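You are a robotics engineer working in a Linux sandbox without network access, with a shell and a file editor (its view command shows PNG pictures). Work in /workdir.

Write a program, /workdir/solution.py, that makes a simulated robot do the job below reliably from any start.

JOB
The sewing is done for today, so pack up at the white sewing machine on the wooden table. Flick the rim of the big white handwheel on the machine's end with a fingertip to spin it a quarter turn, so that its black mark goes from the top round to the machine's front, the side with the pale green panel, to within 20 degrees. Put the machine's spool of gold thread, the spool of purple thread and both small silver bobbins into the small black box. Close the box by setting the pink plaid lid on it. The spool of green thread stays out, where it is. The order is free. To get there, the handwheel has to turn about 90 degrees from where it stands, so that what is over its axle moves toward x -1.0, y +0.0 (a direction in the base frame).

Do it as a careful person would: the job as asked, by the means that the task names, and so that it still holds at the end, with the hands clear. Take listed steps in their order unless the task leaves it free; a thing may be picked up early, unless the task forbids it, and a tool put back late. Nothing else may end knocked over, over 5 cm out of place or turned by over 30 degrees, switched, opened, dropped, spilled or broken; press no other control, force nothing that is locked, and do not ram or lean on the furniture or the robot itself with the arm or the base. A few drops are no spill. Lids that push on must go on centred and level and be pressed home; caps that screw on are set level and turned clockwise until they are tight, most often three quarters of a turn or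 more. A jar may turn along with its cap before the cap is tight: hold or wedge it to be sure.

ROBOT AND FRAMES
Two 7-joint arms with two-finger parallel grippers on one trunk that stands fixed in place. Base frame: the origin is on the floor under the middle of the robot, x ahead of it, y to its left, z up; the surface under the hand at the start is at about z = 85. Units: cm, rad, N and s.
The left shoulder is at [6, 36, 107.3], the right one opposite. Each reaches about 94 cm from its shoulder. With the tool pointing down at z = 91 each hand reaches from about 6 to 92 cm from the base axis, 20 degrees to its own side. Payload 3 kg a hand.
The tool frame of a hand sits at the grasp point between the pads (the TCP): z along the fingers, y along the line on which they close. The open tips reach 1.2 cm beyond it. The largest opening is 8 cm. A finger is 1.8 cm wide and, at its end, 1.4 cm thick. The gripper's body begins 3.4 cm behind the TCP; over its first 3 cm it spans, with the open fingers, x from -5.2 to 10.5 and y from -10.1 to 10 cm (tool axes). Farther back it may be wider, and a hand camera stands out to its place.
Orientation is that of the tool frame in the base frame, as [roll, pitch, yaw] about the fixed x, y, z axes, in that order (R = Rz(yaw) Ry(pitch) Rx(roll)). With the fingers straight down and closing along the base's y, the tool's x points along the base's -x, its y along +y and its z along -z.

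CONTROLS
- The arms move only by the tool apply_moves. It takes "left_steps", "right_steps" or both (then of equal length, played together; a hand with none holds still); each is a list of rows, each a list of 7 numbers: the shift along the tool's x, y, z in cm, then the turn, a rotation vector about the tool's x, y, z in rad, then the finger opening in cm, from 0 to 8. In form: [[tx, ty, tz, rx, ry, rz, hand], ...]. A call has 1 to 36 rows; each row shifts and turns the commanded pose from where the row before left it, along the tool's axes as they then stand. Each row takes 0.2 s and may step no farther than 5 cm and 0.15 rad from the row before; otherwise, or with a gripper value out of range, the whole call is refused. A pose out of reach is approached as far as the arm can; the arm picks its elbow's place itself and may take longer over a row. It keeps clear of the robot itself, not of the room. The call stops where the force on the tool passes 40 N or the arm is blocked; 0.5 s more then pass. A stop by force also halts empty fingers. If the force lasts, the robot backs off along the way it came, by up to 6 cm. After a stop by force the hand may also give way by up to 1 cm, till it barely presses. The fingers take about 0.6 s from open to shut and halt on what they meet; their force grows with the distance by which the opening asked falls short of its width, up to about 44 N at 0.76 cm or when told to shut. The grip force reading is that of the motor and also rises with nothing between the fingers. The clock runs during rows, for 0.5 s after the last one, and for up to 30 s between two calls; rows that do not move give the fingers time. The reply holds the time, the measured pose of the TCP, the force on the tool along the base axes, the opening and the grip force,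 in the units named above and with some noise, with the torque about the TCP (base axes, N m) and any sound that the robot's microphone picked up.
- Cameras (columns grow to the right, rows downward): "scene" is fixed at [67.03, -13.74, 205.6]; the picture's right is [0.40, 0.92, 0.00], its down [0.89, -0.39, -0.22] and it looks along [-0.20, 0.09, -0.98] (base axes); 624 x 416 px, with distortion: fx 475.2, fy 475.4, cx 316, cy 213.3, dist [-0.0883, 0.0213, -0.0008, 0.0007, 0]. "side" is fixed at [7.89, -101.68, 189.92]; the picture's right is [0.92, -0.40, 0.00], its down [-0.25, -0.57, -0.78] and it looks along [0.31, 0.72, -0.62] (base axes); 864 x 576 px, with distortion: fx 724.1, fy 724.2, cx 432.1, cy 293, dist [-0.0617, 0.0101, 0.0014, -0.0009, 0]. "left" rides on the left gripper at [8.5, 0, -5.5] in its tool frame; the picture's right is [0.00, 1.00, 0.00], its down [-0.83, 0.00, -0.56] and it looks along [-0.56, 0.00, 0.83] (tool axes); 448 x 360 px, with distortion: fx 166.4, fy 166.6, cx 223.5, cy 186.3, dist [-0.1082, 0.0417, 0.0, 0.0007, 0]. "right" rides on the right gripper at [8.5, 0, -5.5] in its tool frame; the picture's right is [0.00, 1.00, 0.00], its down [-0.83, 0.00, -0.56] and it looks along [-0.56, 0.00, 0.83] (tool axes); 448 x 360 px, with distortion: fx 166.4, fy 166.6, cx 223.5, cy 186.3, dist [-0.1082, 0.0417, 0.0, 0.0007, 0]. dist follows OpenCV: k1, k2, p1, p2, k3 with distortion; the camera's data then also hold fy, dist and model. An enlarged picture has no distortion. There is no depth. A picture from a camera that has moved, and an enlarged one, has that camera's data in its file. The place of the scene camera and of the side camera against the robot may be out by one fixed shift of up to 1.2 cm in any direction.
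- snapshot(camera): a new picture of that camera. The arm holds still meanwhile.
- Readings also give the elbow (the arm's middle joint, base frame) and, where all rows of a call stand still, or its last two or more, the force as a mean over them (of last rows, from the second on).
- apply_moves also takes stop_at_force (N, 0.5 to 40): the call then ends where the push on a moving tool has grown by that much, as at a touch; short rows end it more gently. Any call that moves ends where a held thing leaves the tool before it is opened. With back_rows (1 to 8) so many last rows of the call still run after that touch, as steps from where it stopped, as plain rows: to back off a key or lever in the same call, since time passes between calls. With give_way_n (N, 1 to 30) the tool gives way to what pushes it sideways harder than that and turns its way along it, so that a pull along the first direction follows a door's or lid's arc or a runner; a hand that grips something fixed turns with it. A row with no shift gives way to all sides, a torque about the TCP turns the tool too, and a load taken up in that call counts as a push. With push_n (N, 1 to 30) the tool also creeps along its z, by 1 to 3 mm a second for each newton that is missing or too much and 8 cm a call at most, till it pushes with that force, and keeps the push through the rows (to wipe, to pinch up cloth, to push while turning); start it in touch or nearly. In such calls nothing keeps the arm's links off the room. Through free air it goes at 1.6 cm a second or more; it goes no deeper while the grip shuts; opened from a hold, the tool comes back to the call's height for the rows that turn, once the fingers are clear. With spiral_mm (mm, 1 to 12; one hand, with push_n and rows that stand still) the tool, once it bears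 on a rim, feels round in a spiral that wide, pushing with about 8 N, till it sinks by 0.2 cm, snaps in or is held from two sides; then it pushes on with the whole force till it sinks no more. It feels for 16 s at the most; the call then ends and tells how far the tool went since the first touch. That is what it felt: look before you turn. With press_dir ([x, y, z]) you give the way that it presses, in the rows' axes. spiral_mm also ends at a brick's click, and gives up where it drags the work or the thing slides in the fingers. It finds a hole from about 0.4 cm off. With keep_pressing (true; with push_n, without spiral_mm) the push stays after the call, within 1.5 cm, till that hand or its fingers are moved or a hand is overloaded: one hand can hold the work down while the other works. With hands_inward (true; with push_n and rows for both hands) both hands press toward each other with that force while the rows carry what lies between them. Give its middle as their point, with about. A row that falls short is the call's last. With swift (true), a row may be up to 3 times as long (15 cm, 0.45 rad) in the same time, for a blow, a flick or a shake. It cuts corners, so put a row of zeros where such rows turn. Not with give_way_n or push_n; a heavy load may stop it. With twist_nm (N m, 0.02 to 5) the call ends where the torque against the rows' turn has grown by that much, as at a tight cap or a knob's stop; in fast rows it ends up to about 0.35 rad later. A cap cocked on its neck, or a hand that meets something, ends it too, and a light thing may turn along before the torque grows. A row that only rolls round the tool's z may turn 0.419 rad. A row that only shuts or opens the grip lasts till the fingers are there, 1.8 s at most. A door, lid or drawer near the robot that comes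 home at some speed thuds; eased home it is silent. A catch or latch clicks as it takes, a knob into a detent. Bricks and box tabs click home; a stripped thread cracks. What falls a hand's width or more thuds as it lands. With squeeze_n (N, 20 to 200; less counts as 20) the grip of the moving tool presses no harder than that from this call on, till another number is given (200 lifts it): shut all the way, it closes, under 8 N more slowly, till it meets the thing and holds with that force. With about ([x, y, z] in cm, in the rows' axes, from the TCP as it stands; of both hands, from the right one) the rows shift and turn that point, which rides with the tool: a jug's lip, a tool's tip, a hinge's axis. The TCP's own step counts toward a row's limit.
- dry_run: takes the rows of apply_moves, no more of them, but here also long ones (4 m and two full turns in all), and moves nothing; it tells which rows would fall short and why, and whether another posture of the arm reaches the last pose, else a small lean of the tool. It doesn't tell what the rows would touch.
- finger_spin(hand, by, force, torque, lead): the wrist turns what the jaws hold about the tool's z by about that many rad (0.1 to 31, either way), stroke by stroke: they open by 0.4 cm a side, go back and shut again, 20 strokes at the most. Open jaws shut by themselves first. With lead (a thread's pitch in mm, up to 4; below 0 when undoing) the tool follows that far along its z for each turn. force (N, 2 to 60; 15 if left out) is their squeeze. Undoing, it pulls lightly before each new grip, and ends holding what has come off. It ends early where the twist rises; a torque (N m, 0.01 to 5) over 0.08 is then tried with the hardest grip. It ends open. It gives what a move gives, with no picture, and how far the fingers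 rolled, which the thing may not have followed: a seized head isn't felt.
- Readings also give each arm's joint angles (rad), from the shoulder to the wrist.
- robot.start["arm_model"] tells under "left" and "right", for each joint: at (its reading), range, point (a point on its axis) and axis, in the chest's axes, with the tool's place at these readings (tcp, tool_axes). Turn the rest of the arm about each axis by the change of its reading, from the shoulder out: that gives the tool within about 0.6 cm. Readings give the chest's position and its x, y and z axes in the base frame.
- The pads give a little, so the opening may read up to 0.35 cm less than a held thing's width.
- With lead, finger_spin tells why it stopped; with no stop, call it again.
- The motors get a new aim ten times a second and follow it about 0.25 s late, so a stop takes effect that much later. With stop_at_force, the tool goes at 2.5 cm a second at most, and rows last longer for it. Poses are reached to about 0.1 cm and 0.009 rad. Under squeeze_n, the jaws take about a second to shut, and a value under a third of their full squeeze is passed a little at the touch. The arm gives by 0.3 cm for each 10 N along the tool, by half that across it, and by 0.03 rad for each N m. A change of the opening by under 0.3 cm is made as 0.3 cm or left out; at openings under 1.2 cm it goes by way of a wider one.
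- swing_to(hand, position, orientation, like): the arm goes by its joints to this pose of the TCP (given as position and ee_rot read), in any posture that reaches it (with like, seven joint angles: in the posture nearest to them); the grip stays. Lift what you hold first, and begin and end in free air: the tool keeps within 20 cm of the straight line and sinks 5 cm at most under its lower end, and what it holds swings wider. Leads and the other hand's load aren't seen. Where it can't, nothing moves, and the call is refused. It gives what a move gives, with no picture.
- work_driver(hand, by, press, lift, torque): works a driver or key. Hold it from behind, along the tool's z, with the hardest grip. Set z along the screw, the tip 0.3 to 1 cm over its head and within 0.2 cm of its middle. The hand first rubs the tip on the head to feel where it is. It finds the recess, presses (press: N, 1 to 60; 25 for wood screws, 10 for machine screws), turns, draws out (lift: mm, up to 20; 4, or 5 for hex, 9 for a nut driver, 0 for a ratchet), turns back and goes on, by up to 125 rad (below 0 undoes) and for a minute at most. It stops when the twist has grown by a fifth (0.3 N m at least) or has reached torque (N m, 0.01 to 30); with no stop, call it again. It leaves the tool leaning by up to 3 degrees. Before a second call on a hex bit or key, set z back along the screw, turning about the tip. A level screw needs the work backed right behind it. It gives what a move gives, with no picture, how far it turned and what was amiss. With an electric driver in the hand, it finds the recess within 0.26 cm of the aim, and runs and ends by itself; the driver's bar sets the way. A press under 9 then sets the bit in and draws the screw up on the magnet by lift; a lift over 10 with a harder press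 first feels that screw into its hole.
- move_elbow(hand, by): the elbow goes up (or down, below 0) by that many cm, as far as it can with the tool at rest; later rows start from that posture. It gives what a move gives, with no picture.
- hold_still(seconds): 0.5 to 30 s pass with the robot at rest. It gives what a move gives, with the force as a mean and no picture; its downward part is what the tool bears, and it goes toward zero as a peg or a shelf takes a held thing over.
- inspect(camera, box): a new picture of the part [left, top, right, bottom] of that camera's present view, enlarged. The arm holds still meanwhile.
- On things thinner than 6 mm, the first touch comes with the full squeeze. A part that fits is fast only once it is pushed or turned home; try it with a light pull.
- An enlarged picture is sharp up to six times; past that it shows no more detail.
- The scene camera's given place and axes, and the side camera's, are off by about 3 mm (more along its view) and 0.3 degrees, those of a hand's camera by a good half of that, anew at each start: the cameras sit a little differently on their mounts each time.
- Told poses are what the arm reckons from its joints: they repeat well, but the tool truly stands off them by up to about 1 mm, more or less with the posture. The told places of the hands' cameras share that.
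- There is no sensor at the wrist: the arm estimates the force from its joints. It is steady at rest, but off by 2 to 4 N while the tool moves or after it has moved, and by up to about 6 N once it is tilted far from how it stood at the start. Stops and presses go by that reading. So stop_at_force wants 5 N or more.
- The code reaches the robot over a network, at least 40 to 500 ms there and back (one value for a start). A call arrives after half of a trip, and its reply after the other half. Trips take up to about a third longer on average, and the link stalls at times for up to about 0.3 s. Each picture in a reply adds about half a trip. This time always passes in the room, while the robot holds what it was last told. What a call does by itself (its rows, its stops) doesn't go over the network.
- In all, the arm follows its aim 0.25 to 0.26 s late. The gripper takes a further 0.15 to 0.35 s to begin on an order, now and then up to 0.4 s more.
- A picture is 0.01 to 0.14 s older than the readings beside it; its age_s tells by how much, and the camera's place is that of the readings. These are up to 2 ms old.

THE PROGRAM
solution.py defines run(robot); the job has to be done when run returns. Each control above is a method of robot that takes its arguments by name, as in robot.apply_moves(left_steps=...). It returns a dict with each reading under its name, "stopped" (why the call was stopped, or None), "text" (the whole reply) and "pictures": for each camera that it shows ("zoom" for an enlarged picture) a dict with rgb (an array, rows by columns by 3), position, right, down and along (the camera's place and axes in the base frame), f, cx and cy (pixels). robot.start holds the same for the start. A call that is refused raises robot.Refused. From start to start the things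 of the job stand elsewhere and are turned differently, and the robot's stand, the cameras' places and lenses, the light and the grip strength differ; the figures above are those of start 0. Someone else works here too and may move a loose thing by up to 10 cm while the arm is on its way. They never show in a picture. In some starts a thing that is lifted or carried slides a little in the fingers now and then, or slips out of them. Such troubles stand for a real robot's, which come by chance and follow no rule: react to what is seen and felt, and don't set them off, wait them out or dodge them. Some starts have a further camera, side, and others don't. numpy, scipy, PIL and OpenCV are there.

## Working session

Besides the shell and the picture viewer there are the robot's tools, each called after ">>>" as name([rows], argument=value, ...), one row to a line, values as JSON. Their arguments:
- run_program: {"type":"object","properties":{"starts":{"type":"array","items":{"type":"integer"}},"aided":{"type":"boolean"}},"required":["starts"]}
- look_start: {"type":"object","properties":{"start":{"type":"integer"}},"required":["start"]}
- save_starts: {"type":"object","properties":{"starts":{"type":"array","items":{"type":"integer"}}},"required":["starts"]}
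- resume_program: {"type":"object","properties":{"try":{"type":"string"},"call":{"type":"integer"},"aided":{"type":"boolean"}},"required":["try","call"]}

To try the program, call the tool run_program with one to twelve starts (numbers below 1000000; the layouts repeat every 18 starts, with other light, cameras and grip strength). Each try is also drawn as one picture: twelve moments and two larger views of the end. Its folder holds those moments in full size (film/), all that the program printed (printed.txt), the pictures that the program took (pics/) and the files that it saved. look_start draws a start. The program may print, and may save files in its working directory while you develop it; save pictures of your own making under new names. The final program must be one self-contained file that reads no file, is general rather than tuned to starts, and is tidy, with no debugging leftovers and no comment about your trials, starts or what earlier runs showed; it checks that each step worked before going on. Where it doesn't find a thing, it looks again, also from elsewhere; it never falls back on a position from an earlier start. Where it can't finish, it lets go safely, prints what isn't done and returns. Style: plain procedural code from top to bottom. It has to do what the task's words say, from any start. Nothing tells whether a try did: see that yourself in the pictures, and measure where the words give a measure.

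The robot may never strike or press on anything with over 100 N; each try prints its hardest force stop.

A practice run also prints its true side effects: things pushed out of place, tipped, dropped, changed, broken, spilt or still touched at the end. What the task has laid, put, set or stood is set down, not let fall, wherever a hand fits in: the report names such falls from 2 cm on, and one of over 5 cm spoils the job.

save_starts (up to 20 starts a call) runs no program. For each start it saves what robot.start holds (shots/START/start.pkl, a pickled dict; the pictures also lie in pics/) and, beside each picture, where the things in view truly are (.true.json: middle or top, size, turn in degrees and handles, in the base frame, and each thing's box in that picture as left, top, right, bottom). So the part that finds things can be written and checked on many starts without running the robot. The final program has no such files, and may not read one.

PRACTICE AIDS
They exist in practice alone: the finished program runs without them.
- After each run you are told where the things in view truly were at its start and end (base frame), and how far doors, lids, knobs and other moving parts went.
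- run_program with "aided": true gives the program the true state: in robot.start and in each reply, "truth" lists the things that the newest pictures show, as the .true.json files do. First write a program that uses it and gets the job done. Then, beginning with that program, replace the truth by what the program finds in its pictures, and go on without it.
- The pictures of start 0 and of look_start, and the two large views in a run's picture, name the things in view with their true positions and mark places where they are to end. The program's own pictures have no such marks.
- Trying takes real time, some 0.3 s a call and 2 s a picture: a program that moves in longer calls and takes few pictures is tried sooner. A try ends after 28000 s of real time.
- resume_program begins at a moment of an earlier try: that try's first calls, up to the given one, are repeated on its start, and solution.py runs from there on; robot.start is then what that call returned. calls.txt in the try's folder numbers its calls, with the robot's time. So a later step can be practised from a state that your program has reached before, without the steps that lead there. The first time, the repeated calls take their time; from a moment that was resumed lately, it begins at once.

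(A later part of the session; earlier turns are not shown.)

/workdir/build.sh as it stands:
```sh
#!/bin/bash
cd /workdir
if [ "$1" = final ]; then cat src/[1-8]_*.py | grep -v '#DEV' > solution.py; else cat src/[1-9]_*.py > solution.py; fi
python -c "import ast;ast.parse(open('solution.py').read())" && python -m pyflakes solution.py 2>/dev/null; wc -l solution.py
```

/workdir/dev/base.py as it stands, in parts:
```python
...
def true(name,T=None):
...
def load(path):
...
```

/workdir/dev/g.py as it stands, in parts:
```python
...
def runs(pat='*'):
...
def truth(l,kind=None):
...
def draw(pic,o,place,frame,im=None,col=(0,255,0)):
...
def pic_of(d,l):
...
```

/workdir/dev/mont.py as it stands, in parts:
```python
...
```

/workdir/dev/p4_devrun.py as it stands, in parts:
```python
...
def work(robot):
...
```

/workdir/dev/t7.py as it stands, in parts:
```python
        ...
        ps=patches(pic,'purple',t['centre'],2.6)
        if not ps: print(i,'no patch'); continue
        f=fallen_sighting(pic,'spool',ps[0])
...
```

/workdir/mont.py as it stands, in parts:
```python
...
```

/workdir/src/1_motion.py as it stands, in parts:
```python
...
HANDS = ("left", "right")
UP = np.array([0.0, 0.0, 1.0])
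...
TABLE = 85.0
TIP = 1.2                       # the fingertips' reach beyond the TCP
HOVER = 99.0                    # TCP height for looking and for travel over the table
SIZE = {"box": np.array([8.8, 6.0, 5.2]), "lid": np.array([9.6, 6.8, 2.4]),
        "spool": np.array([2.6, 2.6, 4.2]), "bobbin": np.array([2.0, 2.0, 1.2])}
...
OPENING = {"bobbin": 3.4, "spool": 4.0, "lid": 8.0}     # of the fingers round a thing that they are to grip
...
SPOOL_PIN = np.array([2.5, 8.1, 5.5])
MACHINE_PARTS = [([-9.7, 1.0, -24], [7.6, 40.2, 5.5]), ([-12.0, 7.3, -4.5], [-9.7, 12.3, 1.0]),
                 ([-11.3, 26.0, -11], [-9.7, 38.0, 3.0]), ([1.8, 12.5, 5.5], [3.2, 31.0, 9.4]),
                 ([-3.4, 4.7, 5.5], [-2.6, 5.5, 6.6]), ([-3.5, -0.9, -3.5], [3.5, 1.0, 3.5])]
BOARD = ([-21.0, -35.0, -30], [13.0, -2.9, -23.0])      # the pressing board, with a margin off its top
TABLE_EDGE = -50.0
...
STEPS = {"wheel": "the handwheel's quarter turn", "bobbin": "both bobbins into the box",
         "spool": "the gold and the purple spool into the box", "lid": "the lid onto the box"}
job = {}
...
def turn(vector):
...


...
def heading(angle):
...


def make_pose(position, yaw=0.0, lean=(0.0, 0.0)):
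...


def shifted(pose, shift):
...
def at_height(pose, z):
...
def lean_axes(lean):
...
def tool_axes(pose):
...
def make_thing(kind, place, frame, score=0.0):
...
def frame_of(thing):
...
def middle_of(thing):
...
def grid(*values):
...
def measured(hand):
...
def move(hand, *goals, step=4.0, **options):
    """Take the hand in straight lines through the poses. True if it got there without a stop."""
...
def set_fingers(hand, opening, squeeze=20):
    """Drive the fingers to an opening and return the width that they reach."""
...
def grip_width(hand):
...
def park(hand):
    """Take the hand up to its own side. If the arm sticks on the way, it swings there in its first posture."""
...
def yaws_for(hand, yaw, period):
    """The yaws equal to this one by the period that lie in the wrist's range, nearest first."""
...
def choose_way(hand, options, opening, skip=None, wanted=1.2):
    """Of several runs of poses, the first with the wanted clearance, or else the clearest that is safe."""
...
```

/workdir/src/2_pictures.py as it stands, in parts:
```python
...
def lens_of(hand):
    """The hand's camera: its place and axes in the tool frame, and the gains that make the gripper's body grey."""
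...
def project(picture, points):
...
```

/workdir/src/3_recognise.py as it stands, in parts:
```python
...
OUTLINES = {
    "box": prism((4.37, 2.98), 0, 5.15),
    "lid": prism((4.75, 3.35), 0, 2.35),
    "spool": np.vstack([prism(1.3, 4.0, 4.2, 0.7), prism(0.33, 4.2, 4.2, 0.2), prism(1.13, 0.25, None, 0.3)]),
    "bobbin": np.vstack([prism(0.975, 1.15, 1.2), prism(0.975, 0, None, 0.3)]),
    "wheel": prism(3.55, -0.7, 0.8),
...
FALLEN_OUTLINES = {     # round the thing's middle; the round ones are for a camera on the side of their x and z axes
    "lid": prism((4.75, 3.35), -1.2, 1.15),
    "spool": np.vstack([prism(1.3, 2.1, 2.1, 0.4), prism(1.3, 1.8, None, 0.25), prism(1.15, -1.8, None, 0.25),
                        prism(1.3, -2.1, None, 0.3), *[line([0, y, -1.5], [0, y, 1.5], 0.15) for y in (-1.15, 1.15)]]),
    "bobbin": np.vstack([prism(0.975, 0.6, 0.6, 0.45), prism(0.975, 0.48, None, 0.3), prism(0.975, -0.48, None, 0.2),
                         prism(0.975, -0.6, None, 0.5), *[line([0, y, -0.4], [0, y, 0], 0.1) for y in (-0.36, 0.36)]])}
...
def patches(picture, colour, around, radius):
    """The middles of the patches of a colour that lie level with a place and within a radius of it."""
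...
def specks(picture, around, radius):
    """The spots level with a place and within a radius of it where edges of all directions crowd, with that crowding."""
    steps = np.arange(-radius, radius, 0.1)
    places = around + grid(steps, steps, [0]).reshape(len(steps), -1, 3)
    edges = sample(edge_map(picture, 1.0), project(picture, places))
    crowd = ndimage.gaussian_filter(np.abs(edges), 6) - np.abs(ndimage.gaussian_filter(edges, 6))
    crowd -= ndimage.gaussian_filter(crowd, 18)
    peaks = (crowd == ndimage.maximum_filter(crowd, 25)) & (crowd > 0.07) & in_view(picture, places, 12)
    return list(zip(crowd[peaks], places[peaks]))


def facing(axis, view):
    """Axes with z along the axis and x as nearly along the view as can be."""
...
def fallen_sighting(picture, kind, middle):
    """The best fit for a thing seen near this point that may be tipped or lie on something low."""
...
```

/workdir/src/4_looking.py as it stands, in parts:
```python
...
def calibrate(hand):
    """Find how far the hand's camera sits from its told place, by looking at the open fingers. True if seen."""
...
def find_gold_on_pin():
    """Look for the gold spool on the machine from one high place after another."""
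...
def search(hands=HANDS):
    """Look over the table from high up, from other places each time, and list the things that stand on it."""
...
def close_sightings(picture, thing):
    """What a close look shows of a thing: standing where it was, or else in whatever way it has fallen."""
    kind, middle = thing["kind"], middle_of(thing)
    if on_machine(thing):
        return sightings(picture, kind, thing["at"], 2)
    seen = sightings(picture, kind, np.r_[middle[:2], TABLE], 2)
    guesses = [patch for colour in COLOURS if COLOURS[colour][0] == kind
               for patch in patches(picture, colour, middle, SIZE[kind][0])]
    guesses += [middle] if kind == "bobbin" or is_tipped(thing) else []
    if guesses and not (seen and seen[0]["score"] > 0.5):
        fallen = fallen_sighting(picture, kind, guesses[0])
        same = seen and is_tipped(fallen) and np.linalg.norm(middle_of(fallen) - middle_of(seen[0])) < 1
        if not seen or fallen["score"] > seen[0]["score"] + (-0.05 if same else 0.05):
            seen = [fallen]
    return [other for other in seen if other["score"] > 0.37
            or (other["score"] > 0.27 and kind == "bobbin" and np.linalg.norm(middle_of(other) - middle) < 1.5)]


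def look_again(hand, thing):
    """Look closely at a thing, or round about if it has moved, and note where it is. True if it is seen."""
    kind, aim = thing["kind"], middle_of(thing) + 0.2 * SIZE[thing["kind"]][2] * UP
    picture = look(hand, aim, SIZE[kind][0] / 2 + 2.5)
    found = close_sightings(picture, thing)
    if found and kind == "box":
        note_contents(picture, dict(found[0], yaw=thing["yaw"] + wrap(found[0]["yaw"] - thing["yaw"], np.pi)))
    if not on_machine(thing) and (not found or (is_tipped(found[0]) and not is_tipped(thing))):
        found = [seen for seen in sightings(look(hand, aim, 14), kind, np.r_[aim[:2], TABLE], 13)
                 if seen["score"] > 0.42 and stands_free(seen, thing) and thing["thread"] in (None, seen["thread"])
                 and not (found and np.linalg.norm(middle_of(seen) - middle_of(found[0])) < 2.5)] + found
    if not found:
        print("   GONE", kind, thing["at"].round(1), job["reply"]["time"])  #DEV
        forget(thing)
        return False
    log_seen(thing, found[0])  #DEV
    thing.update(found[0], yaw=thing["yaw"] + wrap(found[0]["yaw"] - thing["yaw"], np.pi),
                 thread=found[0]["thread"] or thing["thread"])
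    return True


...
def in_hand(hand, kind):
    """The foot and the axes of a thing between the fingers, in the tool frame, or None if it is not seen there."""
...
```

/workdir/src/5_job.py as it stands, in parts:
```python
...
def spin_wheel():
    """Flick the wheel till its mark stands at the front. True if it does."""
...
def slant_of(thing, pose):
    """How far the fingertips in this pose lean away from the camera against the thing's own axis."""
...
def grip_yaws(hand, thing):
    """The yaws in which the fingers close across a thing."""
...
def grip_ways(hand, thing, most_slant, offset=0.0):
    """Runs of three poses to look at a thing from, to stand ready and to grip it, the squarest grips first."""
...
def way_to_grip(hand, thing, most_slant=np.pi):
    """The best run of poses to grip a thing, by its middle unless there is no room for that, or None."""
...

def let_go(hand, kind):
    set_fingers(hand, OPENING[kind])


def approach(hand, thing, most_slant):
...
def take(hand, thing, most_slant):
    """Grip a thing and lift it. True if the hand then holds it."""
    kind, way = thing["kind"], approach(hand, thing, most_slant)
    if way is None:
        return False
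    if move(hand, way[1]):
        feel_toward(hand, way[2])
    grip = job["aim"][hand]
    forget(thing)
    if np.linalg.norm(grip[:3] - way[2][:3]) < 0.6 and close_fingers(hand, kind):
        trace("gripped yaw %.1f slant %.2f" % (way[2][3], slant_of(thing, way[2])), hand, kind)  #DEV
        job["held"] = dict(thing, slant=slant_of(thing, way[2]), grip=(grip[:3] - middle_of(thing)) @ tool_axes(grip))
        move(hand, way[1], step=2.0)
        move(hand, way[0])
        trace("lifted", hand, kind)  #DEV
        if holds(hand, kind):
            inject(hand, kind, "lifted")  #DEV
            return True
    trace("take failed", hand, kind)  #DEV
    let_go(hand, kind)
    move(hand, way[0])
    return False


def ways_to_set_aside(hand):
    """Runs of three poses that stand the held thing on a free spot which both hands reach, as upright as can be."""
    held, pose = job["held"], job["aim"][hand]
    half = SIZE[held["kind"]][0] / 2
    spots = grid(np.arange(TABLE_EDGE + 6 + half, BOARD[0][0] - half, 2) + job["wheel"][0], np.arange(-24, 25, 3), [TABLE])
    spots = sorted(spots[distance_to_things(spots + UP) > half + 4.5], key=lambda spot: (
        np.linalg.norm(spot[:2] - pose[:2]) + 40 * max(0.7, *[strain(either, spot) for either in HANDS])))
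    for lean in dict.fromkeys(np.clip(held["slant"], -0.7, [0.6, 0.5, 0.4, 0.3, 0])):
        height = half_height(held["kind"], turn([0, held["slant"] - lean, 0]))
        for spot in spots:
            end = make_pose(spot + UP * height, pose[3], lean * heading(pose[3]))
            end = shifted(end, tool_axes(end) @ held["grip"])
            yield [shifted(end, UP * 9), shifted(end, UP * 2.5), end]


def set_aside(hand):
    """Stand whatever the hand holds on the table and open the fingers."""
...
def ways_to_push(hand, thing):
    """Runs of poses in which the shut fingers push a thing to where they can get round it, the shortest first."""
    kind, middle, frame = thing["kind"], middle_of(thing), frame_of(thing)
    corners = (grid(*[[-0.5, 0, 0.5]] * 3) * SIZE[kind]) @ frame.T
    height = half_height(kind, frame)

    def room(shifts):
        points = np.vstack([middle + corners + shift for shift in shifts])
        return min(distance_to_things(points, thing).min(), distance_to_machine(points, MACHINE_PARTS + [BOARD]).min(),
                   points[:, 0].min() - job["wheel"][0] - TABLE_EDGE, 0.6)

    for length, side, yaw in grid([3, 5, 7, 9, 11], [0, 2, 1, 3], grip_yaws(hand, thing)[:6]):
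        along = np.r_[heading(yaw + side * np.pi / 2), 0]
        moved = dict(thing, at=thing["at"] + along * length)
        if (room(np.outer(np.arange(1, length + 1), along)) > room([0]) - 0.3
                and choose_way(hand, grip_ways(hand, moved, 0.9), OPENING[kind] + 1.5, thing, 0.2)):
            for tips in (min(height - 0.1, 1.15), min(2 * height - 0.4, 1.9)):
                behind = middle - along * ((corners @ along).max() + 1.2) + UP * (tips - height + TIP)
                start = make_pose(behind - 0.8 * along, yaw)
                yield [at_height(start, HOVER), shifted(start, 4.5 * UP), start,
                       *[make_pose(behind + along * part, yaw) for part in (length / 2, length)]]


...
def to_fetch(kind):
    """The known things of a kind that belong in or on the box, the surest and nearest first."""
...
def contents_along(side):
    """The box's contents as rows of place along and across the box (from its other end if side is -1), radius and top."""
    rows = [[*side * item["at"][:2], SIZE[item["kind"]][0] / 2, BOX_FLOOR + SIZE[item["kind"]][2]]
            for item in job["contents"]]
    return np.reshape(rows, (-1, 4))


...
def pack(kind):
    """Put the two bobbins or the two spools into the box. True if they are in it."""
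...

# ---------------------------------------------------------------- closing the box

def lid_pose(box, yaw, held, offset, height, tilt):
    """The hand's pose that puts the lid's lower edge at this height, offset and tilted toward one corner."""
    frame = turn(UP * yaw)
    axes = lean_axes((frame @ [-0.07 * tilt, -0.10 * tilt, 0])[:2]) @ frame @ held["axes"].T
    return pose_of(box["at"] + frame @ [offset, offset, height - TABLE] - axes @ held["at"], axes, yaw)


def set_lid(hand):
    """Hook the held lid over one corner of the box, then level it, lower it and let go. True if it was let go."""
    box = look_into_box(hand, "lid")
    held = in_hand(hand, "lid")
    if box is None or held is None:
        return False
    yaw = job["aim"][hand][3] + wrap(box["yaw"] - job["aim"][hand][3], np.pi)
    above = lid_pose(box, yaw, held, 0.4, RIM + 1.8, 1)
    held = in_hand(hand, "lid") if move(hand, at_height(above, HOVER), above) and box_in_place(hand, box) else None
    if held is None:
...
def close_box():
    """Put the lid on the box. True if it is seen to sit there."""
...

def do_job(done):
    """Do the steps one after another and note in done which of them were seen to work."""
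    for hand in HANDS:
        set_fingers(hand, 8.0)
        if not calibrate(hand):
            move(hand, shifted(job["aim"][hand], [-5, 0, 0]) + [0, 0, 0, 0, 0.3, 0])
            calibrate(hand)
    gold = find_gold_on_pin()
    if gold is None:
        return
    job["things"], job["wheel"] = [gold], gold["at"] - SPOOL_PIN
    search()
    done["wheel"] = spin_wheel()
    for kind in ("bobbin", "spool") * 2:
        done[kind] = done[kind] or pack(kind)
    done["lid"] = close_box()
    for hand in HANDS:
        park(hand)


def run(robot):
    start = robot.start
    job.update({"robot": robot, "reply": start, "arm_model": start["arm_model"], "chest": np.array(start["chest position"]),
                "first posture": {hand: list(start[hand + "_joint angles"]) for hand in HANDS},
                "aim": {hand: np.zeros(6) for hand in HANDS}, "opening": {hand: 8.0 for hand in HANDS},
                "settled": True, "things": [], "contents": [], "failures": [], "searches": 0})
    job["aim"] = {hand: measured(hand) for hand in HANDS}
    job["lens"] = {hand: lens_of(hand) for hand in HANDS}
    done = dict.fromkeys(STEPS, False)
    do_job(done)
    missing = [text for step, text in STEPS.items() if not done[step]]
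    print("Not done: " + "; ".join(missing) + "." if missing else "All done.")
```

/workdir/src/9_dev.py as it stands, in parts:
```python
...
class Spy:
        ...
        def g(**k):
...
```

```bash
cd /workdir; cut -c1-170 runs/030_start39/printed.txt | head -70; awk 'length>120 && !/#DEV/ {print FILENAME": "FNR": "length}' src/[1-5]*.py
```

```text
   calib left [ 8.75  0.23 -5.64] 0.66
   calib right [ 8.66  0.04 -5.62] 0.65
   SEARCH t 20.7 #12 gold(71,5|0.37) box(36,-6|0.55) lid(25,8|0.49) purple(27,-8|0.63) green(35,-35|0.63) bobbin(52,2|0.60) bobbin(45,-2|0.50)
   INJECT bobbin table [41.1 11.7 89.4] now ([44.2, 11.8, 86.0], 90) #14
   GONE bobbin [51.9  2.5 85. ] 116.8
   SEARCH t 134.0 #27 gold(71,5|0.37) box(36,-7|0.58) lid(25,8|0.47) purple(27,-8|0.63) green(35,-35|0.62) bobbin(57,11|0.61) bobbin(44,12|0.00)
   elbow 0.3 -> 3.9 
   seen bobbin lean [1.57 0.04] [43.9 11.8 85. ] -> [44.8 11.8 86. ] score 0.29 err 0.03 t 161.7 #28
   seen bobbin lean [ 1.57 -0.08] [44.8 11.8 86. ] -> [44.8 12.  86. ] score 0.29 err 0.19 t 182.8 #29
   untwist right 1.094 -> 1.194 190.7 
   GONE bobbin [44.8 12.  86. ] 198.8
   no way to reach bobbin [56.77023682 11.11840219 85.        ]
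   untwist right 1.148 -> 0.387 238.7 
   SEARCH t 266.4 #40 gold(71,5|0.37) box(36,-6|0.59) lid(25,8|0.52) purple(27,-8|0.63) green(35,-35|0.63) bobbin(57,11|0.59) bobbin(44,13|0.00 ERR 1.2)
   seen bobbin lean [1.57 0.06] [44.3 13.  85. ] -> [44.8 12.  86. ] score 0.30 err 0.17 t 289.1 #41
   no way to reach bobbin [56.70575043 11.15022531 85.        ]
   pushed r bobbin rel [-1.5 -0.1  1.1] tilt 90 w 0.0 at [45.5 12.  87.1] t 332.2 
   elbow 0.4 -> 0.4 
   elbow -2.1 -> 2.8 
   elbow 0.9 -> 0.9 
   elbow -0.9 -> -0.9 
   elbow -2.2 -> -2.2 
   elbow -3.1 -> -3.1 
   elbow -3.0 -> -3.0 
   elbow -2.0 -> -2.0 
   elbow -0.0 -> -0.0 
   seen bobbin lean [-1.57 -0.05] [47.8 12.1 86. ] -> [46.5 12.  86. ] score 0.31 err 0.16 t 368.8 #42
   seen bobbin lean [1.57 0.06] [46.5 12.  86. ] -> [47.6 12.  86. ] score 0.28 err 0.10 t 374.9 #43
   seen bobbin lean [-1.57 -0.05] [47.6 12.  86. ] -> [46.5 12.  86. ] score 0.45 err 0.12 t 380.9 #44
   gripped yaw -3.1 slant 0.87 l bobbin rel [-0.1  0.   0.8] tilt 90 w 1.96 at [46.5 12.  86.7] t 388.9 
   set aside l bobbin rel [-0.1 -0.   0.9] tilt 153 w 1.96 at [38.3 12.  86.8] t 405.4 
   SEARCH t 479.9 #60 gold(71,5|0.37) box(36,-7|0.56) lid(25,8|0.47) green(35,-35|0.66) purple(27,-8|0.63) bobbin(57,11|0.56)
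   no way to reach bobbin [56.69293091 11.13553842 85.        ]
   SEARCH t 525.3 #68 gold(71,5|0.37) box(36,-7|0.57) lid(25,8|0.47) purple(27,-8|0.62) green(35,-35|0.62) bobbin(57,11|0.63)
   no way to reach bobbin [56.77281738 11.12825693 85.        ]
   SEARCH t 572.3 #76 gold(71,5|0.37) box(36,-6|0.60) lid(25,8|0.54) purple(27,-8|0.65) green(35,-35|0.63) bobbin(57,11|0.62)
   no way to reach bobbin [56.69710449 11.10804575 85.        ]
   SEARCH t 616.6 #84 gold(71,5|0.37) box(36,-6|0.55) lid(25,8|0.49) green(35,-35|0.64) purple(27,-8|0.64) bobbin(57,11|0.57)
   no way to reach bobbin [56.73487549 11.10214731 85.        ]
   SEARCH t 661.7 #92 gold(71,5|0.37) box(36,-7|0.58) lid(25,8|0.47) purple(27,-8|0.63) green(35,-35|0.62) bobbin(57,11|0.61)
   no way to reach bobbin [56.77140137 11.12637705 85.        ]
   SEARCH t 708.1 #100 gold(71,5|0.37) box(36,-6|0.60) lid(25,8|0.53) purple(27,-8|0.65) green(35,-35|0.63) bobbin(57,11|0.59)
   no way to reach bobbin [56.69531982 11.11951547 85.        ]
   SEARCH t 752.3 #108 gold(71,5|0.37) box(36,-7|0.54) lid(25,8|0.50) green(35,-35|0.64) purple(27,-8|0.62) bobbin(57,11|0.58)
   no way to reach bobbin [56.68975708 11.12684702 85.        ]
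   SEARCH t 796.1 #116 gold(71,5|0.37) box(36,-7|0.58) lid(25,8|0.47) purple(27,-8|0.63) green(35,-35|0.62) bobbin(57,11|0.62)
   no way to reach bobbin [56.78749268 11.11289194 85.        ]
   SEARCH t 842.7 #124 gold(71,5|0.37) box(36,-6|0.59) lid(25,8|0.52) green(35,-35|0.63) purple(27,-8|0.63) bobbin(57,11|0.59)
   no way to reach bobbin [56.67288574 11.126327   85.        ]
   SEARCH t 887.0 #132 gold(71,5|0.37) box(36,-6|0.55) lid(25,8|0.49) purple(27,-8|0.64) green(35,-35|0.63) bobbin(57,11|0.58)
   no way to reach bobbin [56.69848877 11.08944223 85.        ]
   SEARCH t 930.9 #140 gold(71,5|0.37) box(36,-7|0.56) lid(25,8|0.46) purple(27,-8|0.62) green(35,-35|0.61) bobbin(57,11|0.60)
   no way to reach bobbin [56.78988525 11.13602915 85.        ]
   SEARCH t 976.8 #148 gold(71,5|0.37) box(36,-6|0.59) lid(25,8|0.51) green(35,-35|0.64) purple(27,-8|0.63) bobbin(57,11|0.60)
   no way to reach bobbin [56.73094849 11.1058375  85.        ]
   untwist left 1.082 -> 0.442 1021.9 
   wall score 0.34 box err 0.07 t 1031.4 #150
   INJECT spool edge [47.9 -9.4 92.1] now ([41.3, -7.3, 86.3], 90) #154
   untwist left 0.972 -> 0.066 1092.6 
   gripped yaw -1.0 slant 0.30 l spool rel [ 0.5 -0.   1.6] tilt 0 w 2.55 at [ 71.5   5.1 118.3] t 1123.9 
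   set aside l spool rel [ 0.4 -0.1  1.7] tilt 0 w 2.55 at [46.1  6.  88.9] t 1135.6 
   elbow 0.5 -> 5.6 
   SEARCH t 1197.1 #174 box(36,-6|0.54) lid(25,8|0.49) green(35,-35|0.64) bobbin(57,11|0.58) purple(42,-8|0.00)
   GONE spool [41.6 -7.9 85. ] 1224.8
   SEARCH t 1241.5 #184 box(36,-6|0.55) lid(25,8|0.46) green(35,-35|0.61) bobbin(57,11|0.59) purple(42,-8|0.00) bobbin(42,-5|0.00 ERR 2.1)
   GONE spool [41.5 -7.9 85. ] 1262.8
   SEARCH t 1283.0 #194 box(36,-6|0.53) lid(25,8|0.51) green(35,-35|0.63) bobbin(57,11|0.59) purple(42,-8|0.00 ERR 0.8) bobbin(41,-6|0.00 ERR 1.8)
   seen purple lean [-0.56  1.47] [41.6 -8.  85. ] -> [40.6 -5.3 86.3] score 0.40 err 0.02 t 1302.7 #195
   no way to reach spool [40.56104216 -5.32361036 86.3       ]
   SEARCH t 1322.9 #204 box(36,-6|0.53) lid(25,8|0.52) green(35,-35|0.65) bobbin(57,11|0.59) purple(42,-8|0.00)
src/3_recognise.py: 129: 121
src/5_job.py: 171: 123
src/5_job.py: 327: 122
src/5_job.py: 522: 124
```

```bash
cd /workdir; ls shots | head -30; python - <<'E'
import json,glob
for f in sorted(glob.glob('shots/0/pics/*scene*.true.json'))[:1]:
    d=json.load(open(f))
    for t in (d if isinstance(d,list) else d.get('things',d)): print(t)
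E
cat dev/g.py; ls dev
```

```text
0
1
10
11
12
13
14
15
16
17
2
3
4
5
6
7
8
9
{'name': 'handwheel', 'centre': [79.0, 1.9, 109.0], 'handles': [[79.0, 1.8, 109.0]], 'moves': 'turns', 'axis': [0.0, -1.0, 0.0], 'pivot': [79.0, 2.0, 109.0], 'now': -0.0, 'shut_open': [0.0, 360.0], 'box': [400, 327, 424, 364]}
{'name': 'bobbin', 'centre': [65.6, 31.3, 85.6], 'size': [2.0, 2.0, 1.2], 'yaw': 40.0, 'tilt': 0, 'foot_top_z': [85.0, 86.2], 'box': [469, 240, 477, 249]}
{'name': 'black pin box', 'centre': [35.5, -3.4, 87.6], 'size': [8.8, 6.0, 5.2], 'yaw': 7.0, 'tilt': 0, 'foot_top_z': [85.0, 90.2], 'box': [286, 169, 323, 212]}
{'name': 'bobbin', 'centre': [51.9, 14.0, 85.6], 'size': [2.0, 2.0, 1.2], 'yaw': 64.0, 'tilt': 0, 'foot_top_z': [85.0, 86.2], 'box': [386, 219, 395, 227]}
{'name': 'gold topstitching thread', 'centre': [81.5, 10.0, 116.6], 'size': [2.6, 2.6, 4.2], 'yaw': -90.0, 'tilt': 0, 'foot_top_z': [114.5, 118.7], 'box': [454, 334, 475, 350]}
{'name': 'thread spool', 'centre': [49.5, -40.4, 87.1], 'size': [2.6, 2.6, 4.2], 'yaw': 118.0, 'tilt': 0, 'foot_top_z': [85.0, 89.2], 'box': [182, 293, 198, 304]}
{'name': 'plaid box lid', 'centre': [42.1, 10.9, 86.2], 'size': [9.6, 6.8, 2.4], 'yaw': 122.0, 'tilt': 0, 'foot_top_z': [85.0, 87.4], 'box': [344, 171, 386, 216]}
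# harness on the current src
import pickle,glob,sys,time,os,collections
import numpy as np
np.set_printoptions(suppress=True,precision=2,linewidth=200)
G=globals()
for f in sorted(glob.glob('/workdir/src/[1-8]_*.py')): exec(compile(''.join(l if '#DEV' not in l else '\n' for l in open(f)),f,'exec'),G)
NAMES={'black pin box':'box','plaid box lid':'lid','bobbin':'bobbin','gold topstitching thread':'gold','thread spool':'purple'}
def shape_of(k): return 'spool' if k in('gold','purple','green') else k
def gains(d):
    for h in HANDS:
        if 'gains' not in d['lens'][h]:
            g=np.median(cv2.imread(f"/workdir/runs/{d['name']}/pics/000_{h}.png")[-25:-3,150:-150,::-1],axis=(0,1)); d['lens'][h]['gains']=g.min()/g
        if os.environ.get('NOWB'): d['lens'][h]['gains']=np.ones(3)
def runs(pat='*'):
    for f in sorted(glob.glob(f'/workdir/runs/{pat}/log.pkl')):
        d=pickle.load(open(f,'rb')); d['name']=f.split('/')[-2]; gains(d); job['wheel']=np.array(d['wheel']); yield d
def truth(l,kind=None):
    return [dict(kind=NAMES[t['name']],at=np.array([*t['centre'][:2],t['foot_top_z'][0]]),centre=np.array(t['centre']),yaw=np.radians(t['yaw']),tilt=t['tilt'],raw=t) for t in l['truth'] or [] if t['name'] in NAMES and kind in (None,NAMES[t['name']],shape_of(NAMES[t['name']]))]
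def draw(pic,o,place,frame,im=None,col=(0,255,0)):
    if im is None: im=(pic['rgb'][:,:,::-1]*255).astype(np.uint8).copy()
    eye=(pic['position']-place)@frame
    p,t,n,e=np.swapaxes(o,0,1); b=((eye-p)*n).sum(-1)<0
    p=p+(b*e[:,2])[:,None]*UP
    for q in project(pic,place+p@frame.T)[np.where(b,e[:,1],e[:,0])>0]: cv2.circle(im,(int(np.clip(q[0],-999,999)*16),int(np.clip(q[1],-999,999)*16)),12,col,-1,cv2.LINE_AA,4)
    return im
sys.path.insert(0,'/workdir')
from mont import mont
CAL=pickle.load(open('/workdir/dev/cal.pkl','rb'))
def tool_pose(d,l):
    if 'position' in l: return l['pose']
    A=tool_axes(l['pose']); return np.r_[l['pic']['position']-A@d['lens'][l['hand']]['mount'],l['pose'][3:]]
def pic_of(d,l):
    pos=l['position'] if 'position' in l else l['pic']['position']+(l['correction'] if 'correction' in l else tool_axes(l['pose'])@CAL.get((d['name'].split('_')[1],l['hand']),np.zeros(3)))
    pt=l.get('point'); pt=l['pose'][:3] if pt is None else pt
    return prepared(l['pic'],pos,max(3,(pt-pos)@(tool_axes(l['pose'])@d['lens'][l['hand']]['axes'][2] if 'axes' in d['lens'][l['hand']] else l['pic']['along'])),d['lens'][l['hand']]['gains'])
def replay(d,l):
    """make look/measured/grip_width answer from this log entry"""
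    pic=pic_of(d,l); pose=tool_pose(d,l)
    G['look']=lambda *a: pic; G['measured']=lambda h: pose; G['grip_width']=lambda h: l['width']
    return pic,pose
aided_v1.py
base.py
cal.pkl
camerr.pkl
e1.py
e2.py
e3.py
e4.py
e5.py
e6.py
e7.py
e8.py
e9.py
e_close.py
e_col.py
e_fall.py
e_gold.py
e_held.py
e_survey.py
elb.py
elb2.py
ev_close.py
ev_held.py
ev_survey.py
g.py
h.py
joint.py
joint2.py
mont.py
p1_motion.py
p2_truth.py
p3_first.py
p3_job.py
p4_devrun.py
proto.py
scatter.py
slips.py
src_v023
t.py
t1.py
t10.py
t11.py
t12.py
t13.py
t14.py
t2.py
t3.py
t4.py
t5.py
t6.py
t7.py
t8.py
t9.py
v1_core.py
v2_find.py
wb.py
```

View /workdir/runs/030_start39/film.png

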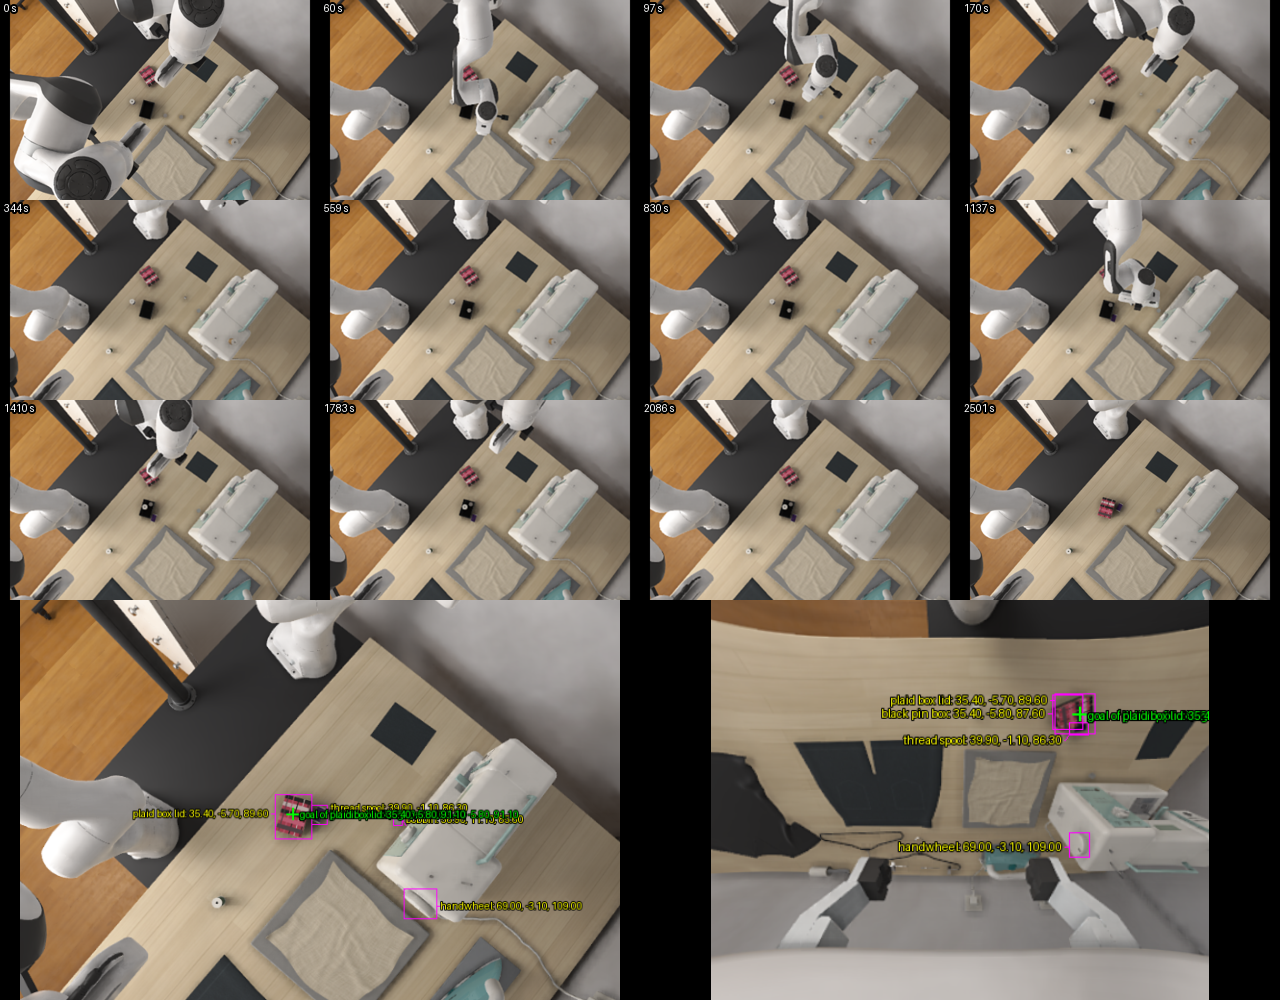

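```bash
cd /workdir; cat > dev/t15.py <<'E'
exec(open('/workdir/dev/g.py').read())
ims=[]
for d in runs('030_start39'):
    W=d['wheel']; print(W)
    W=np.array([69,-3.1,109.])
    L=[(i,l) for i,l in enumerate(d['log']) if l['tag']=='search' and l['hand']=='left' and abs(l['point'][0]-(W[0]-19))<1.5 and abs(l['point'][1]-W[1]-8)<2]
    for i,l in L[:3]:
        pic=pic_of(d,l); im=(pic['rgb'][:,:,::-1]*255).clip(0,255).astype(np.uint8).copy()
        im=cv2.resize(im,None,fx=1.6,fy=1.6,interpolation=cv2.INTER_CUBIC)
        for x in(-9.7,):
            for y in np.arange(1,41,3):
                for z in(-24,-20,-16,-12):
                    q=project(pic,W+[x,y,z])*1.6+0.3; cv2.circle(im,(int(q[0]),int(q[1])),1,(0,0,255),-1)
        ims.append(im); print(i,l['pose'])
cv2.imwrite('/workdir/v/a.png',np.hstack(ims[:2]))
E
python dev/t15.py
```

```text
[ 68.88  -3.04 109.  ]
6 [ 37.99  17.91 138.04  -0.     0.01   0.  ]
21 [ 49.89  23.95 133.99   0.    -0.3   -0.  ]
34 [ 33.91  12.02 126.03   0.    -0.    -0.  ]
```

View /workdir/v/a.png

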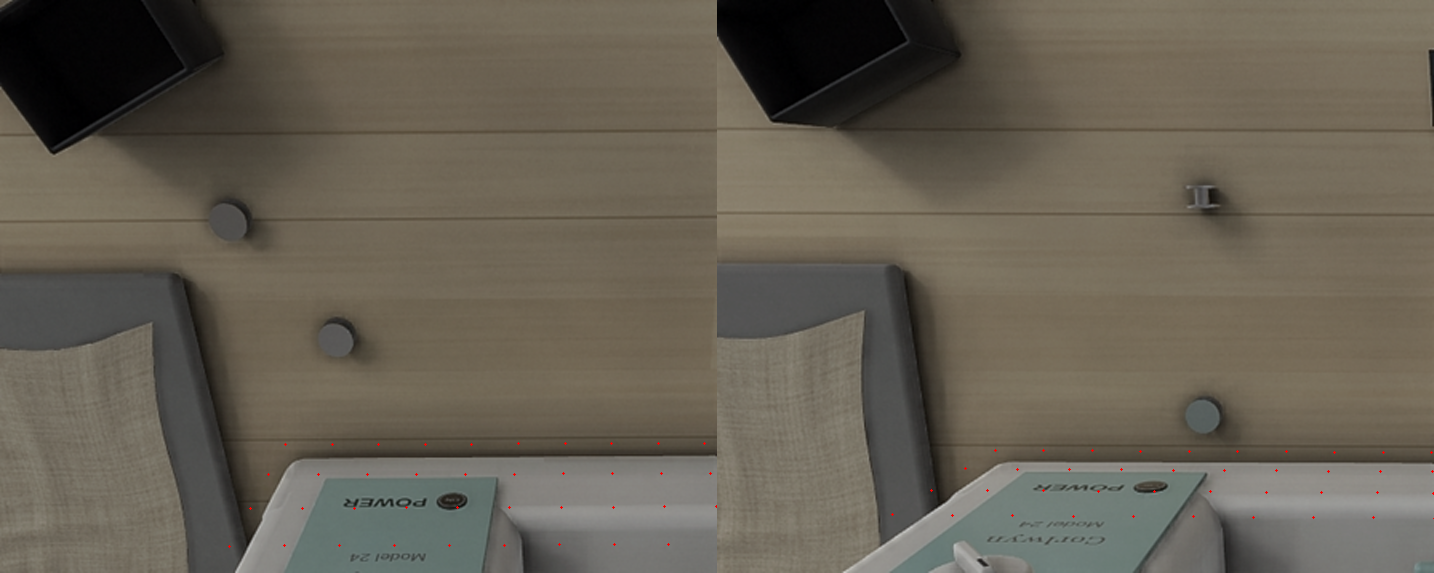

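```bash
cd /workdir; python - <<'E'
import re
def sub(f,a,b,n=1):
    s=open(f).read(); assert s.count(a)>=1,(f,a); assert n is None or s.count(a)==n,(f,a,s.count(a)); open(f,'w').write(s.replace(a,b))
m,r,l,j='src/1_motion.py','src/3_recognise.py','src/4_looking.py','src/5_job.py'
sub(m,'''MACHINE_PARTS = [([-9.7, 1.0, -24], [7.6, 40.2, 5.5]), ([-12.0, 7.3, -4.5], [-9.7, 12.3, 1.0]),
                 ([-11.3, 26.0, -11], [-9.7, 38.0, 3.0]), ([1.8, 12.5, 5.5], [3.2, 31.0, 9.4]),''',
'''MACHINE_PARTS = [([-9.1, 1.0, -24], [7.6, 40.2, 5.5]), ([-12.0, 7.3, -4.5], [-9.1, 12.3, 1.0]),
                 ([-11.3, 26.0, -11], [-9.1, 38.0, 3.0]), ([1.8, 12.5, 5.5], [3.2, 31.0, 9.4]),''')
sub(r,'''    """The spots level with a place and within a radius of it where edges of all directions crowd, with that crowding."""''',
'''    """How much and where edges of all directions crowd, level with a place and within a radius of it."""''')
sub(j,'''    spots = grid(np.arange(TABLE_EDGE + 6 + half, BOARD[0][0] - half, 2) + job["wheel"][0], np.arange(-24, 25, 3), [TABLE])
''','''    ahead = job["wheel"][0] + np.arange(TABLE_EDGE + 6 + half, BOARD[0][0] - half, 2)
    spots = grid(ahead, np.arange(-24, 25, 3), [TABLE])
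''')
sub(j,'''    """The box's contents as rows of place along and across the box (from its other end if side is -1), radius and top."""''',
'''    """The box's contents as rows of place along and across it (turned round if side is -1), radius and top."""''')
sub(j,'''def let_go(hand, kind):
    set_fingers(hand, OPENING[kind])
''','''def let_go(hand, kind):
    set_fingers(hand, OPENING[kind])
    job["held"] = None
''')
sub(j,'''        job["held"] = dict(thing, slant=slant_of(thing, way[2]), grip=(grip[:3] - middle_of(thing)) @ tool_axes(grip))
''','''        job["held"] = dict(thing, hand=hand, slant=slant_of(thing, way[2]),
                           grip=(grip[:3] - middle_of(thing)) @ tool_axes(grip))
''')
sub(j,'''    for length, side, yaw in grid([3, 5, 7, 9, 11], [0, 2, 1, 3], grip_yaws(hand, thing)[:6]):
        along = np.r_[heading(yaw + side * np.pi / 2), 0]
        moved = dict(thing, at=thing["at"] + along * length)
        if (room(np.outer(np.arange(1, length + 1), along)) > room([0]) - 0.3
                and choose_way(hand, grip_ways(hand, moved, 0.9), OPENING[kind] + 1.5, thing, 0.2)):
            for tips in (min(height - 0.1, 1.15), min(2 * height - 0.4, 1.9)):
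                behind = middle - along * ((corners @ along).max() + 1.2) + UP * (tips - height + TIP)
                start = make_pose(behind - 0.8 * along, yaw)
                yield [at_height(start, HOVER), shifted(start, 4.5 * UP), start,
                       *[make_pose(behind + along * part, yaw) for part in (length / 2, length)]]
''','''    for length, angle in grid([3, 5, 7, 9, 11], grip_yaws(hand, thing)[0] + np.arange(8) * np.pi / 4):
        along = np.r_[heading(angle), 0]
        moved = dict(thing, at=thing["at"] + along * length)
        if (room(np.outer(np.arange(1, length + 1), along)) > room([0]) - 0.3
                and choose_way(hand, grip_ways(hand, moved, 0.9), OPENING[kind] + 1.5, thing, 0.2)):
            for aside, tips, yaw in grid([0, 0.7, -0.7], [min(height - 0.1, 1.15), min(2 * height - 0.4, 1.9)],
                                         yaws_for(hand, angle, np.pi / 2)):
                behind = middle - along * ((corners @ along).max() + 1.3) + np.cross(UP, along) * aside
                start = make_pose(behind - 0.8 * along + UP * (tips - height + TIP), yaw)
                yield [at_height(start, HOVER), shifted(start, 4.5 * UP), start,
                       *[shifted(start, along * (0.8 + part)) for part in (length / 2, length)]]
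''')
s=open(j).read(); i=s.index('def do_job(done):')
s=s[:i]+'''def do_job(done):
    """Do the steps one after another and note in done which of them were seen to work."""
    for hand in HANDS:
        set_fingers(hand, 8.0)
        if not calibrate(hand):
            move(hand, shifted(job["aim"][hand], [-5, 0, 0]) + [0, 0, 0, 0, 0.3, 0])
            calibrate(hand)
    gold = find_gold_on_pin()
    if gold is None:
        return
    job["things"], job["wheel"] = [gold], gold["at"] - SPOOL_PIN
    search()
    done["wheel"] = spin_wheel()
    for kind in ("bobbin", "spool") * 2:
        done[kind] = done[kind] or pack(kind)
    if not any(is_left_out(kind) for kind in ("bobbin", "spool") if not done[kind]):
        done["lid"] = close_box()


def run(robot):
    start = robot.start
    job.update({"robot": robot, "reply": start, "settled": True, "arm_model": start["arm_model"],
                "chest": np.array(start["chest position"]),
                "first posture": {hand: list(start[hand + "_joint angles"]) for hand in HANDS},
                "aim": {hand: np.zeros(6) for hand in HANDS}, "opening": {hand: 8.0 for hand in HANDS},
                "wheel": None, "held": None, "things": [], "contents": [], "failures": [], "searches": 0})
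    job["aim"] = {hand: measured(hand) for hand in HANDS}
    job["lens"] = {hand: lens_of(hand) for hand in HANDS}
    done = dict.fromkeys(STEPS, False)
    try:
        do_job(done)
    except robot.Refused as refusal:
        print("The robot refused a call:", refusal)
    if job["held"]:
        set_aside(job["held"]["hand"])
    if job["wheel"] is not None:
        for hand in HANDS:
            park(hand)
    missing = [text for step, text in STEPS.items() if not done[step]]
    print("Not done: " + "; ".join(missing) + "." if missing else "All done.")
'''
s=s.replace('''# ---------------------------------------------------------------- closing the box

''','''# ---------------------------------------------------------------- closing the box

def is_left_out(kind):
    """True if a bobbin or a spool that belongs in the box is clearly seen outside it."""
    search()
    return any(thing["score"] or thing["thread"] for thing in to_fetch(kind))


''')
open(j,'w').write(s)
sub(j,'''    held = in_hand(hand, "lid")
    if box is None or held is None:
        return False
''','''    held = in_hand(hand, "lid") if box and grip_width(hand) > 6 else None
    if held is None:
        return False
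''')
E
./build.sh; awk 'length>120 && !/#DEV/ {print FILENAME": "FNR": "length}' src/[1-5]*.py; cat > dev/t16.py <<'E'
exec(open('/workdir/dev/g.py').read())
d=next(runs('030_start39')); st=d['start']
job.update(arm_model=st['arm_model'],chest=np.array(st['chest position']),reply=st,aim={h:np.zeros(6) for h in HANDS},opening={h:8. for h in HANDS},failures=[])
job['aim']={h:measured(h) for h in HANDS}
T=[t for l in d['log'][195:197] for t in truth(l)]
for t in T: print(t['kind'],t['centre'],np.degrees(t['yaw']),t['tilt'])
b=[t for t in T if t['kind']=='box'][0]
box=make_thing('box',b['at'],turn(UP*b['yaw']))
sp=make_thing('spool',np.array([40.6,-5.3,86.3]),lean_axes([-0.56,1.47]))
bob=make_thing('bobbin',np.array([56.8,11.1,85]),np.eye(3))
lid=make_thing('lid',np.array([25,8,85.]),np.eye(3))
job['things']=[box,sp,bob,lid]
print(middle_of(sp))
for h in HANDS:
    t=time.time(); print(h,'bob',way_to_grip(h,bob),time.time()-t)
    t=time.time(); print(h,'sp',way_to_grip(h,sp),time.time()-t)
    t=time.time(); print(h,'push',choose_way(h,ways_to_push(h,sp),0.0,sp,0.3),time.time()-t)
E
python dev/t16.py
```

```text
1562 solution.py
bobbin [56.9 11.1 85.6] 27.0 0
box [35.8 -6.  87.6] 114.00000000000001 0
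bobbin [35.4 -2.8 86. ] 141.0 180
gold [34.3 -6.  87.5] -20.0 0
purple [41.3 -7.3 86.3] -158.0 90
lid [24.8  8.1 86.2] 166.0 0
purple [ 35.  -35.   87.1] -90.0 0
bobbin [56.9 11.1 85.6] 27.0 0
box [35.8 -6.  87.6] 114.00000000000001 0
bobbin [35.4 -2.8 86. ] 141.0 180
gold [34.3 -6.  87.5] -20.0 0
purple [41.3 -7.3 86.3] -158.0 90
lid [24.8  8.1 86.2] 166.0 0
[41.35 -7.26 86.3 ]
left bob [array([50.29, 11.1 , 99.  ,  0.  ,  0.42,  0.  ]), array([54.17, 11.1 , 90.32,  0.  ,  0.42,  0.  ]), array([55.8 , 11.1 , 86.67,  0.  ,  0.42,  0.  ])] 2.6451735496520996
left sp None 0.21179914474487305
left push None 0.38701319694519043
right bob [array([50.29, 11.1 , 99.  ,  0.  ,  0.42,  0.  ]), array([54.17, 11.1 , 90.32,  0.  ,  0.42,  0.  ]), array([55.8 , 11.1 , 86.67,  0.  ,  0.42,  0.  ])] 2.6483612060546875
right sp None 0.23288416862487793
right push [array([ 42.84, -11.19,  99.  ,   0.36,   0.  ,   0.  ]), array([ 42.84, -11.19,  91.84,   0.36,   0.  ,   0.  ]), array([ 42.84, -11.19,  87.34,   0.36,   0.  ,   0.  ]), array([40.96, -6.24, 87.34,  0.36,  0.  ,  0.  ]), array([39.36, -2.03, 87.34,  0.36,  0.  ,  0.  ])] 1.0640814304351807
```

```bash
cd /workdir; cat > dev/t17.py <<'E'
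exec(open('/workdir/dev/g.py').read())
d=next(runs('030_start39')); ims=[]
for i,l in enumerate(d['log']):
    if l['tag']=='look_again' and 170<i<260 and np.linalg.norm(l['point'][:2]-[41.3,-7.3])<3 and l['pic']['f']>400:
        pic=pic_of(d,l); T=min(truth(l,'spool'),key=lambda t:np.linalg.norm(t['centre']-l['point']))
        mid=l['point']-0.84*UP
        g=patches(pic,'purple',mid,2.6)
        if not g: print(i,'no patch'); ims.append(draw(pic,OUTLINES['spool'][:1],mid,np.eye(3))); continue
        s=fallen_sighting(pic,'spool',g[0]); print(i,l['pose'].round(1),g[0],s['score'].round(2),s['thread'],s['lean'],np.linalg.norm(middle_of(s)-T['centre']).round(2))
        ims.append(draw(pic,FALLEN_OUTLINES['spool'],middle_of(s),facing(frame_of(s)[:,2],pic['position']-middle_of(s))))
cv2.imwrite('/workdir/v/a.png',np.hstack(ims[:3]))
E
python dev/t17.py
```

```text
174 [41.5 -8.  99.  -0.   0.   0. ] [41.65 -7.21 87.1 ] 0.37 purple [-0.52  1.48] 0.09
184 [41.4 -7.9 99.   0.  -0.  -0. ] [41.64 -7.11 87.1 ] 0.37 purple [-0.53  1.48] 0.09
194 [41.6 -8.1 99.   0.   0.   0. ] [41.64 -7.16 87.1 ] 0.4 purple [-0.56  1.47] 0.02
204 [41.5 -7.8 99.   0.  -0.  -0. ] [41.65 -7.26 87.1 ] 0.36 purple [-0.54  1.48] 0.11
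214 [41.6 -7.8 98.9  0.3  0.   0. ] [41.7  -7.21 87.1 ] 0.41 purple [ 0.6  -1.45] 0.02
224 [41.6 -7.9 99.   0.  -0.   0. ] [41.62 -7.16 87.1 ] 0.38 purple [-0.51  1.48] 0.04
234 [41.5 -7.9 99.  -0.  -0.  -0. ] [41.65 -7.19 87.1 ] 0.37 purple [-0.54  1.47] 0.09
245 [45.  -0.3 99.  -2.1 -0.2 -0.4] [40.79 -7.79 85.  ] 0.52 purple [-0.58  1.46] 0.04
```

View /workdir/v/a.png

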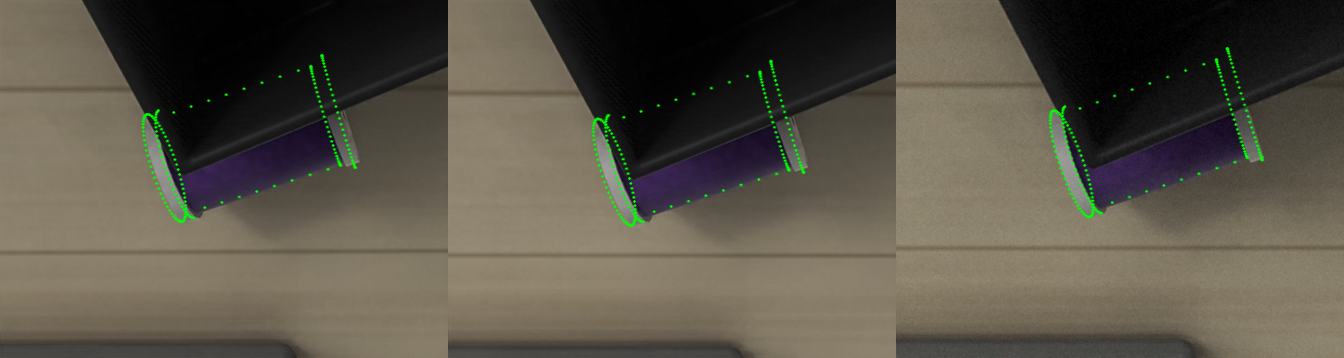

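```bash
cd /workdir; python - <<'E'
def sub(f,a,b,n=1):
    s=open(f).read(); assert s.count(a)==n,(f,a,s.count(a)); open(f,'w').write(s.replace(a,b))
sub('src/4_looking.py','''    return [other for other in seen if other["score"] > 0.37
            or (other["score"] > 0.27 and kind == "bobbin" and np.linalg.norm(middle_of(other) - middle) < 1.5)]
''','''    return [other for other in seen if other["score"] > 0.37
            or (other["score"] > 0.27 and SIZE[kind][0] < 4 and other["thread"] == thing["thread"]
                and np.linalg.norm(middle_of(other) - middle) < 1.5)]
''')
E
./build.sh
```

```text
1563 solution.py
```

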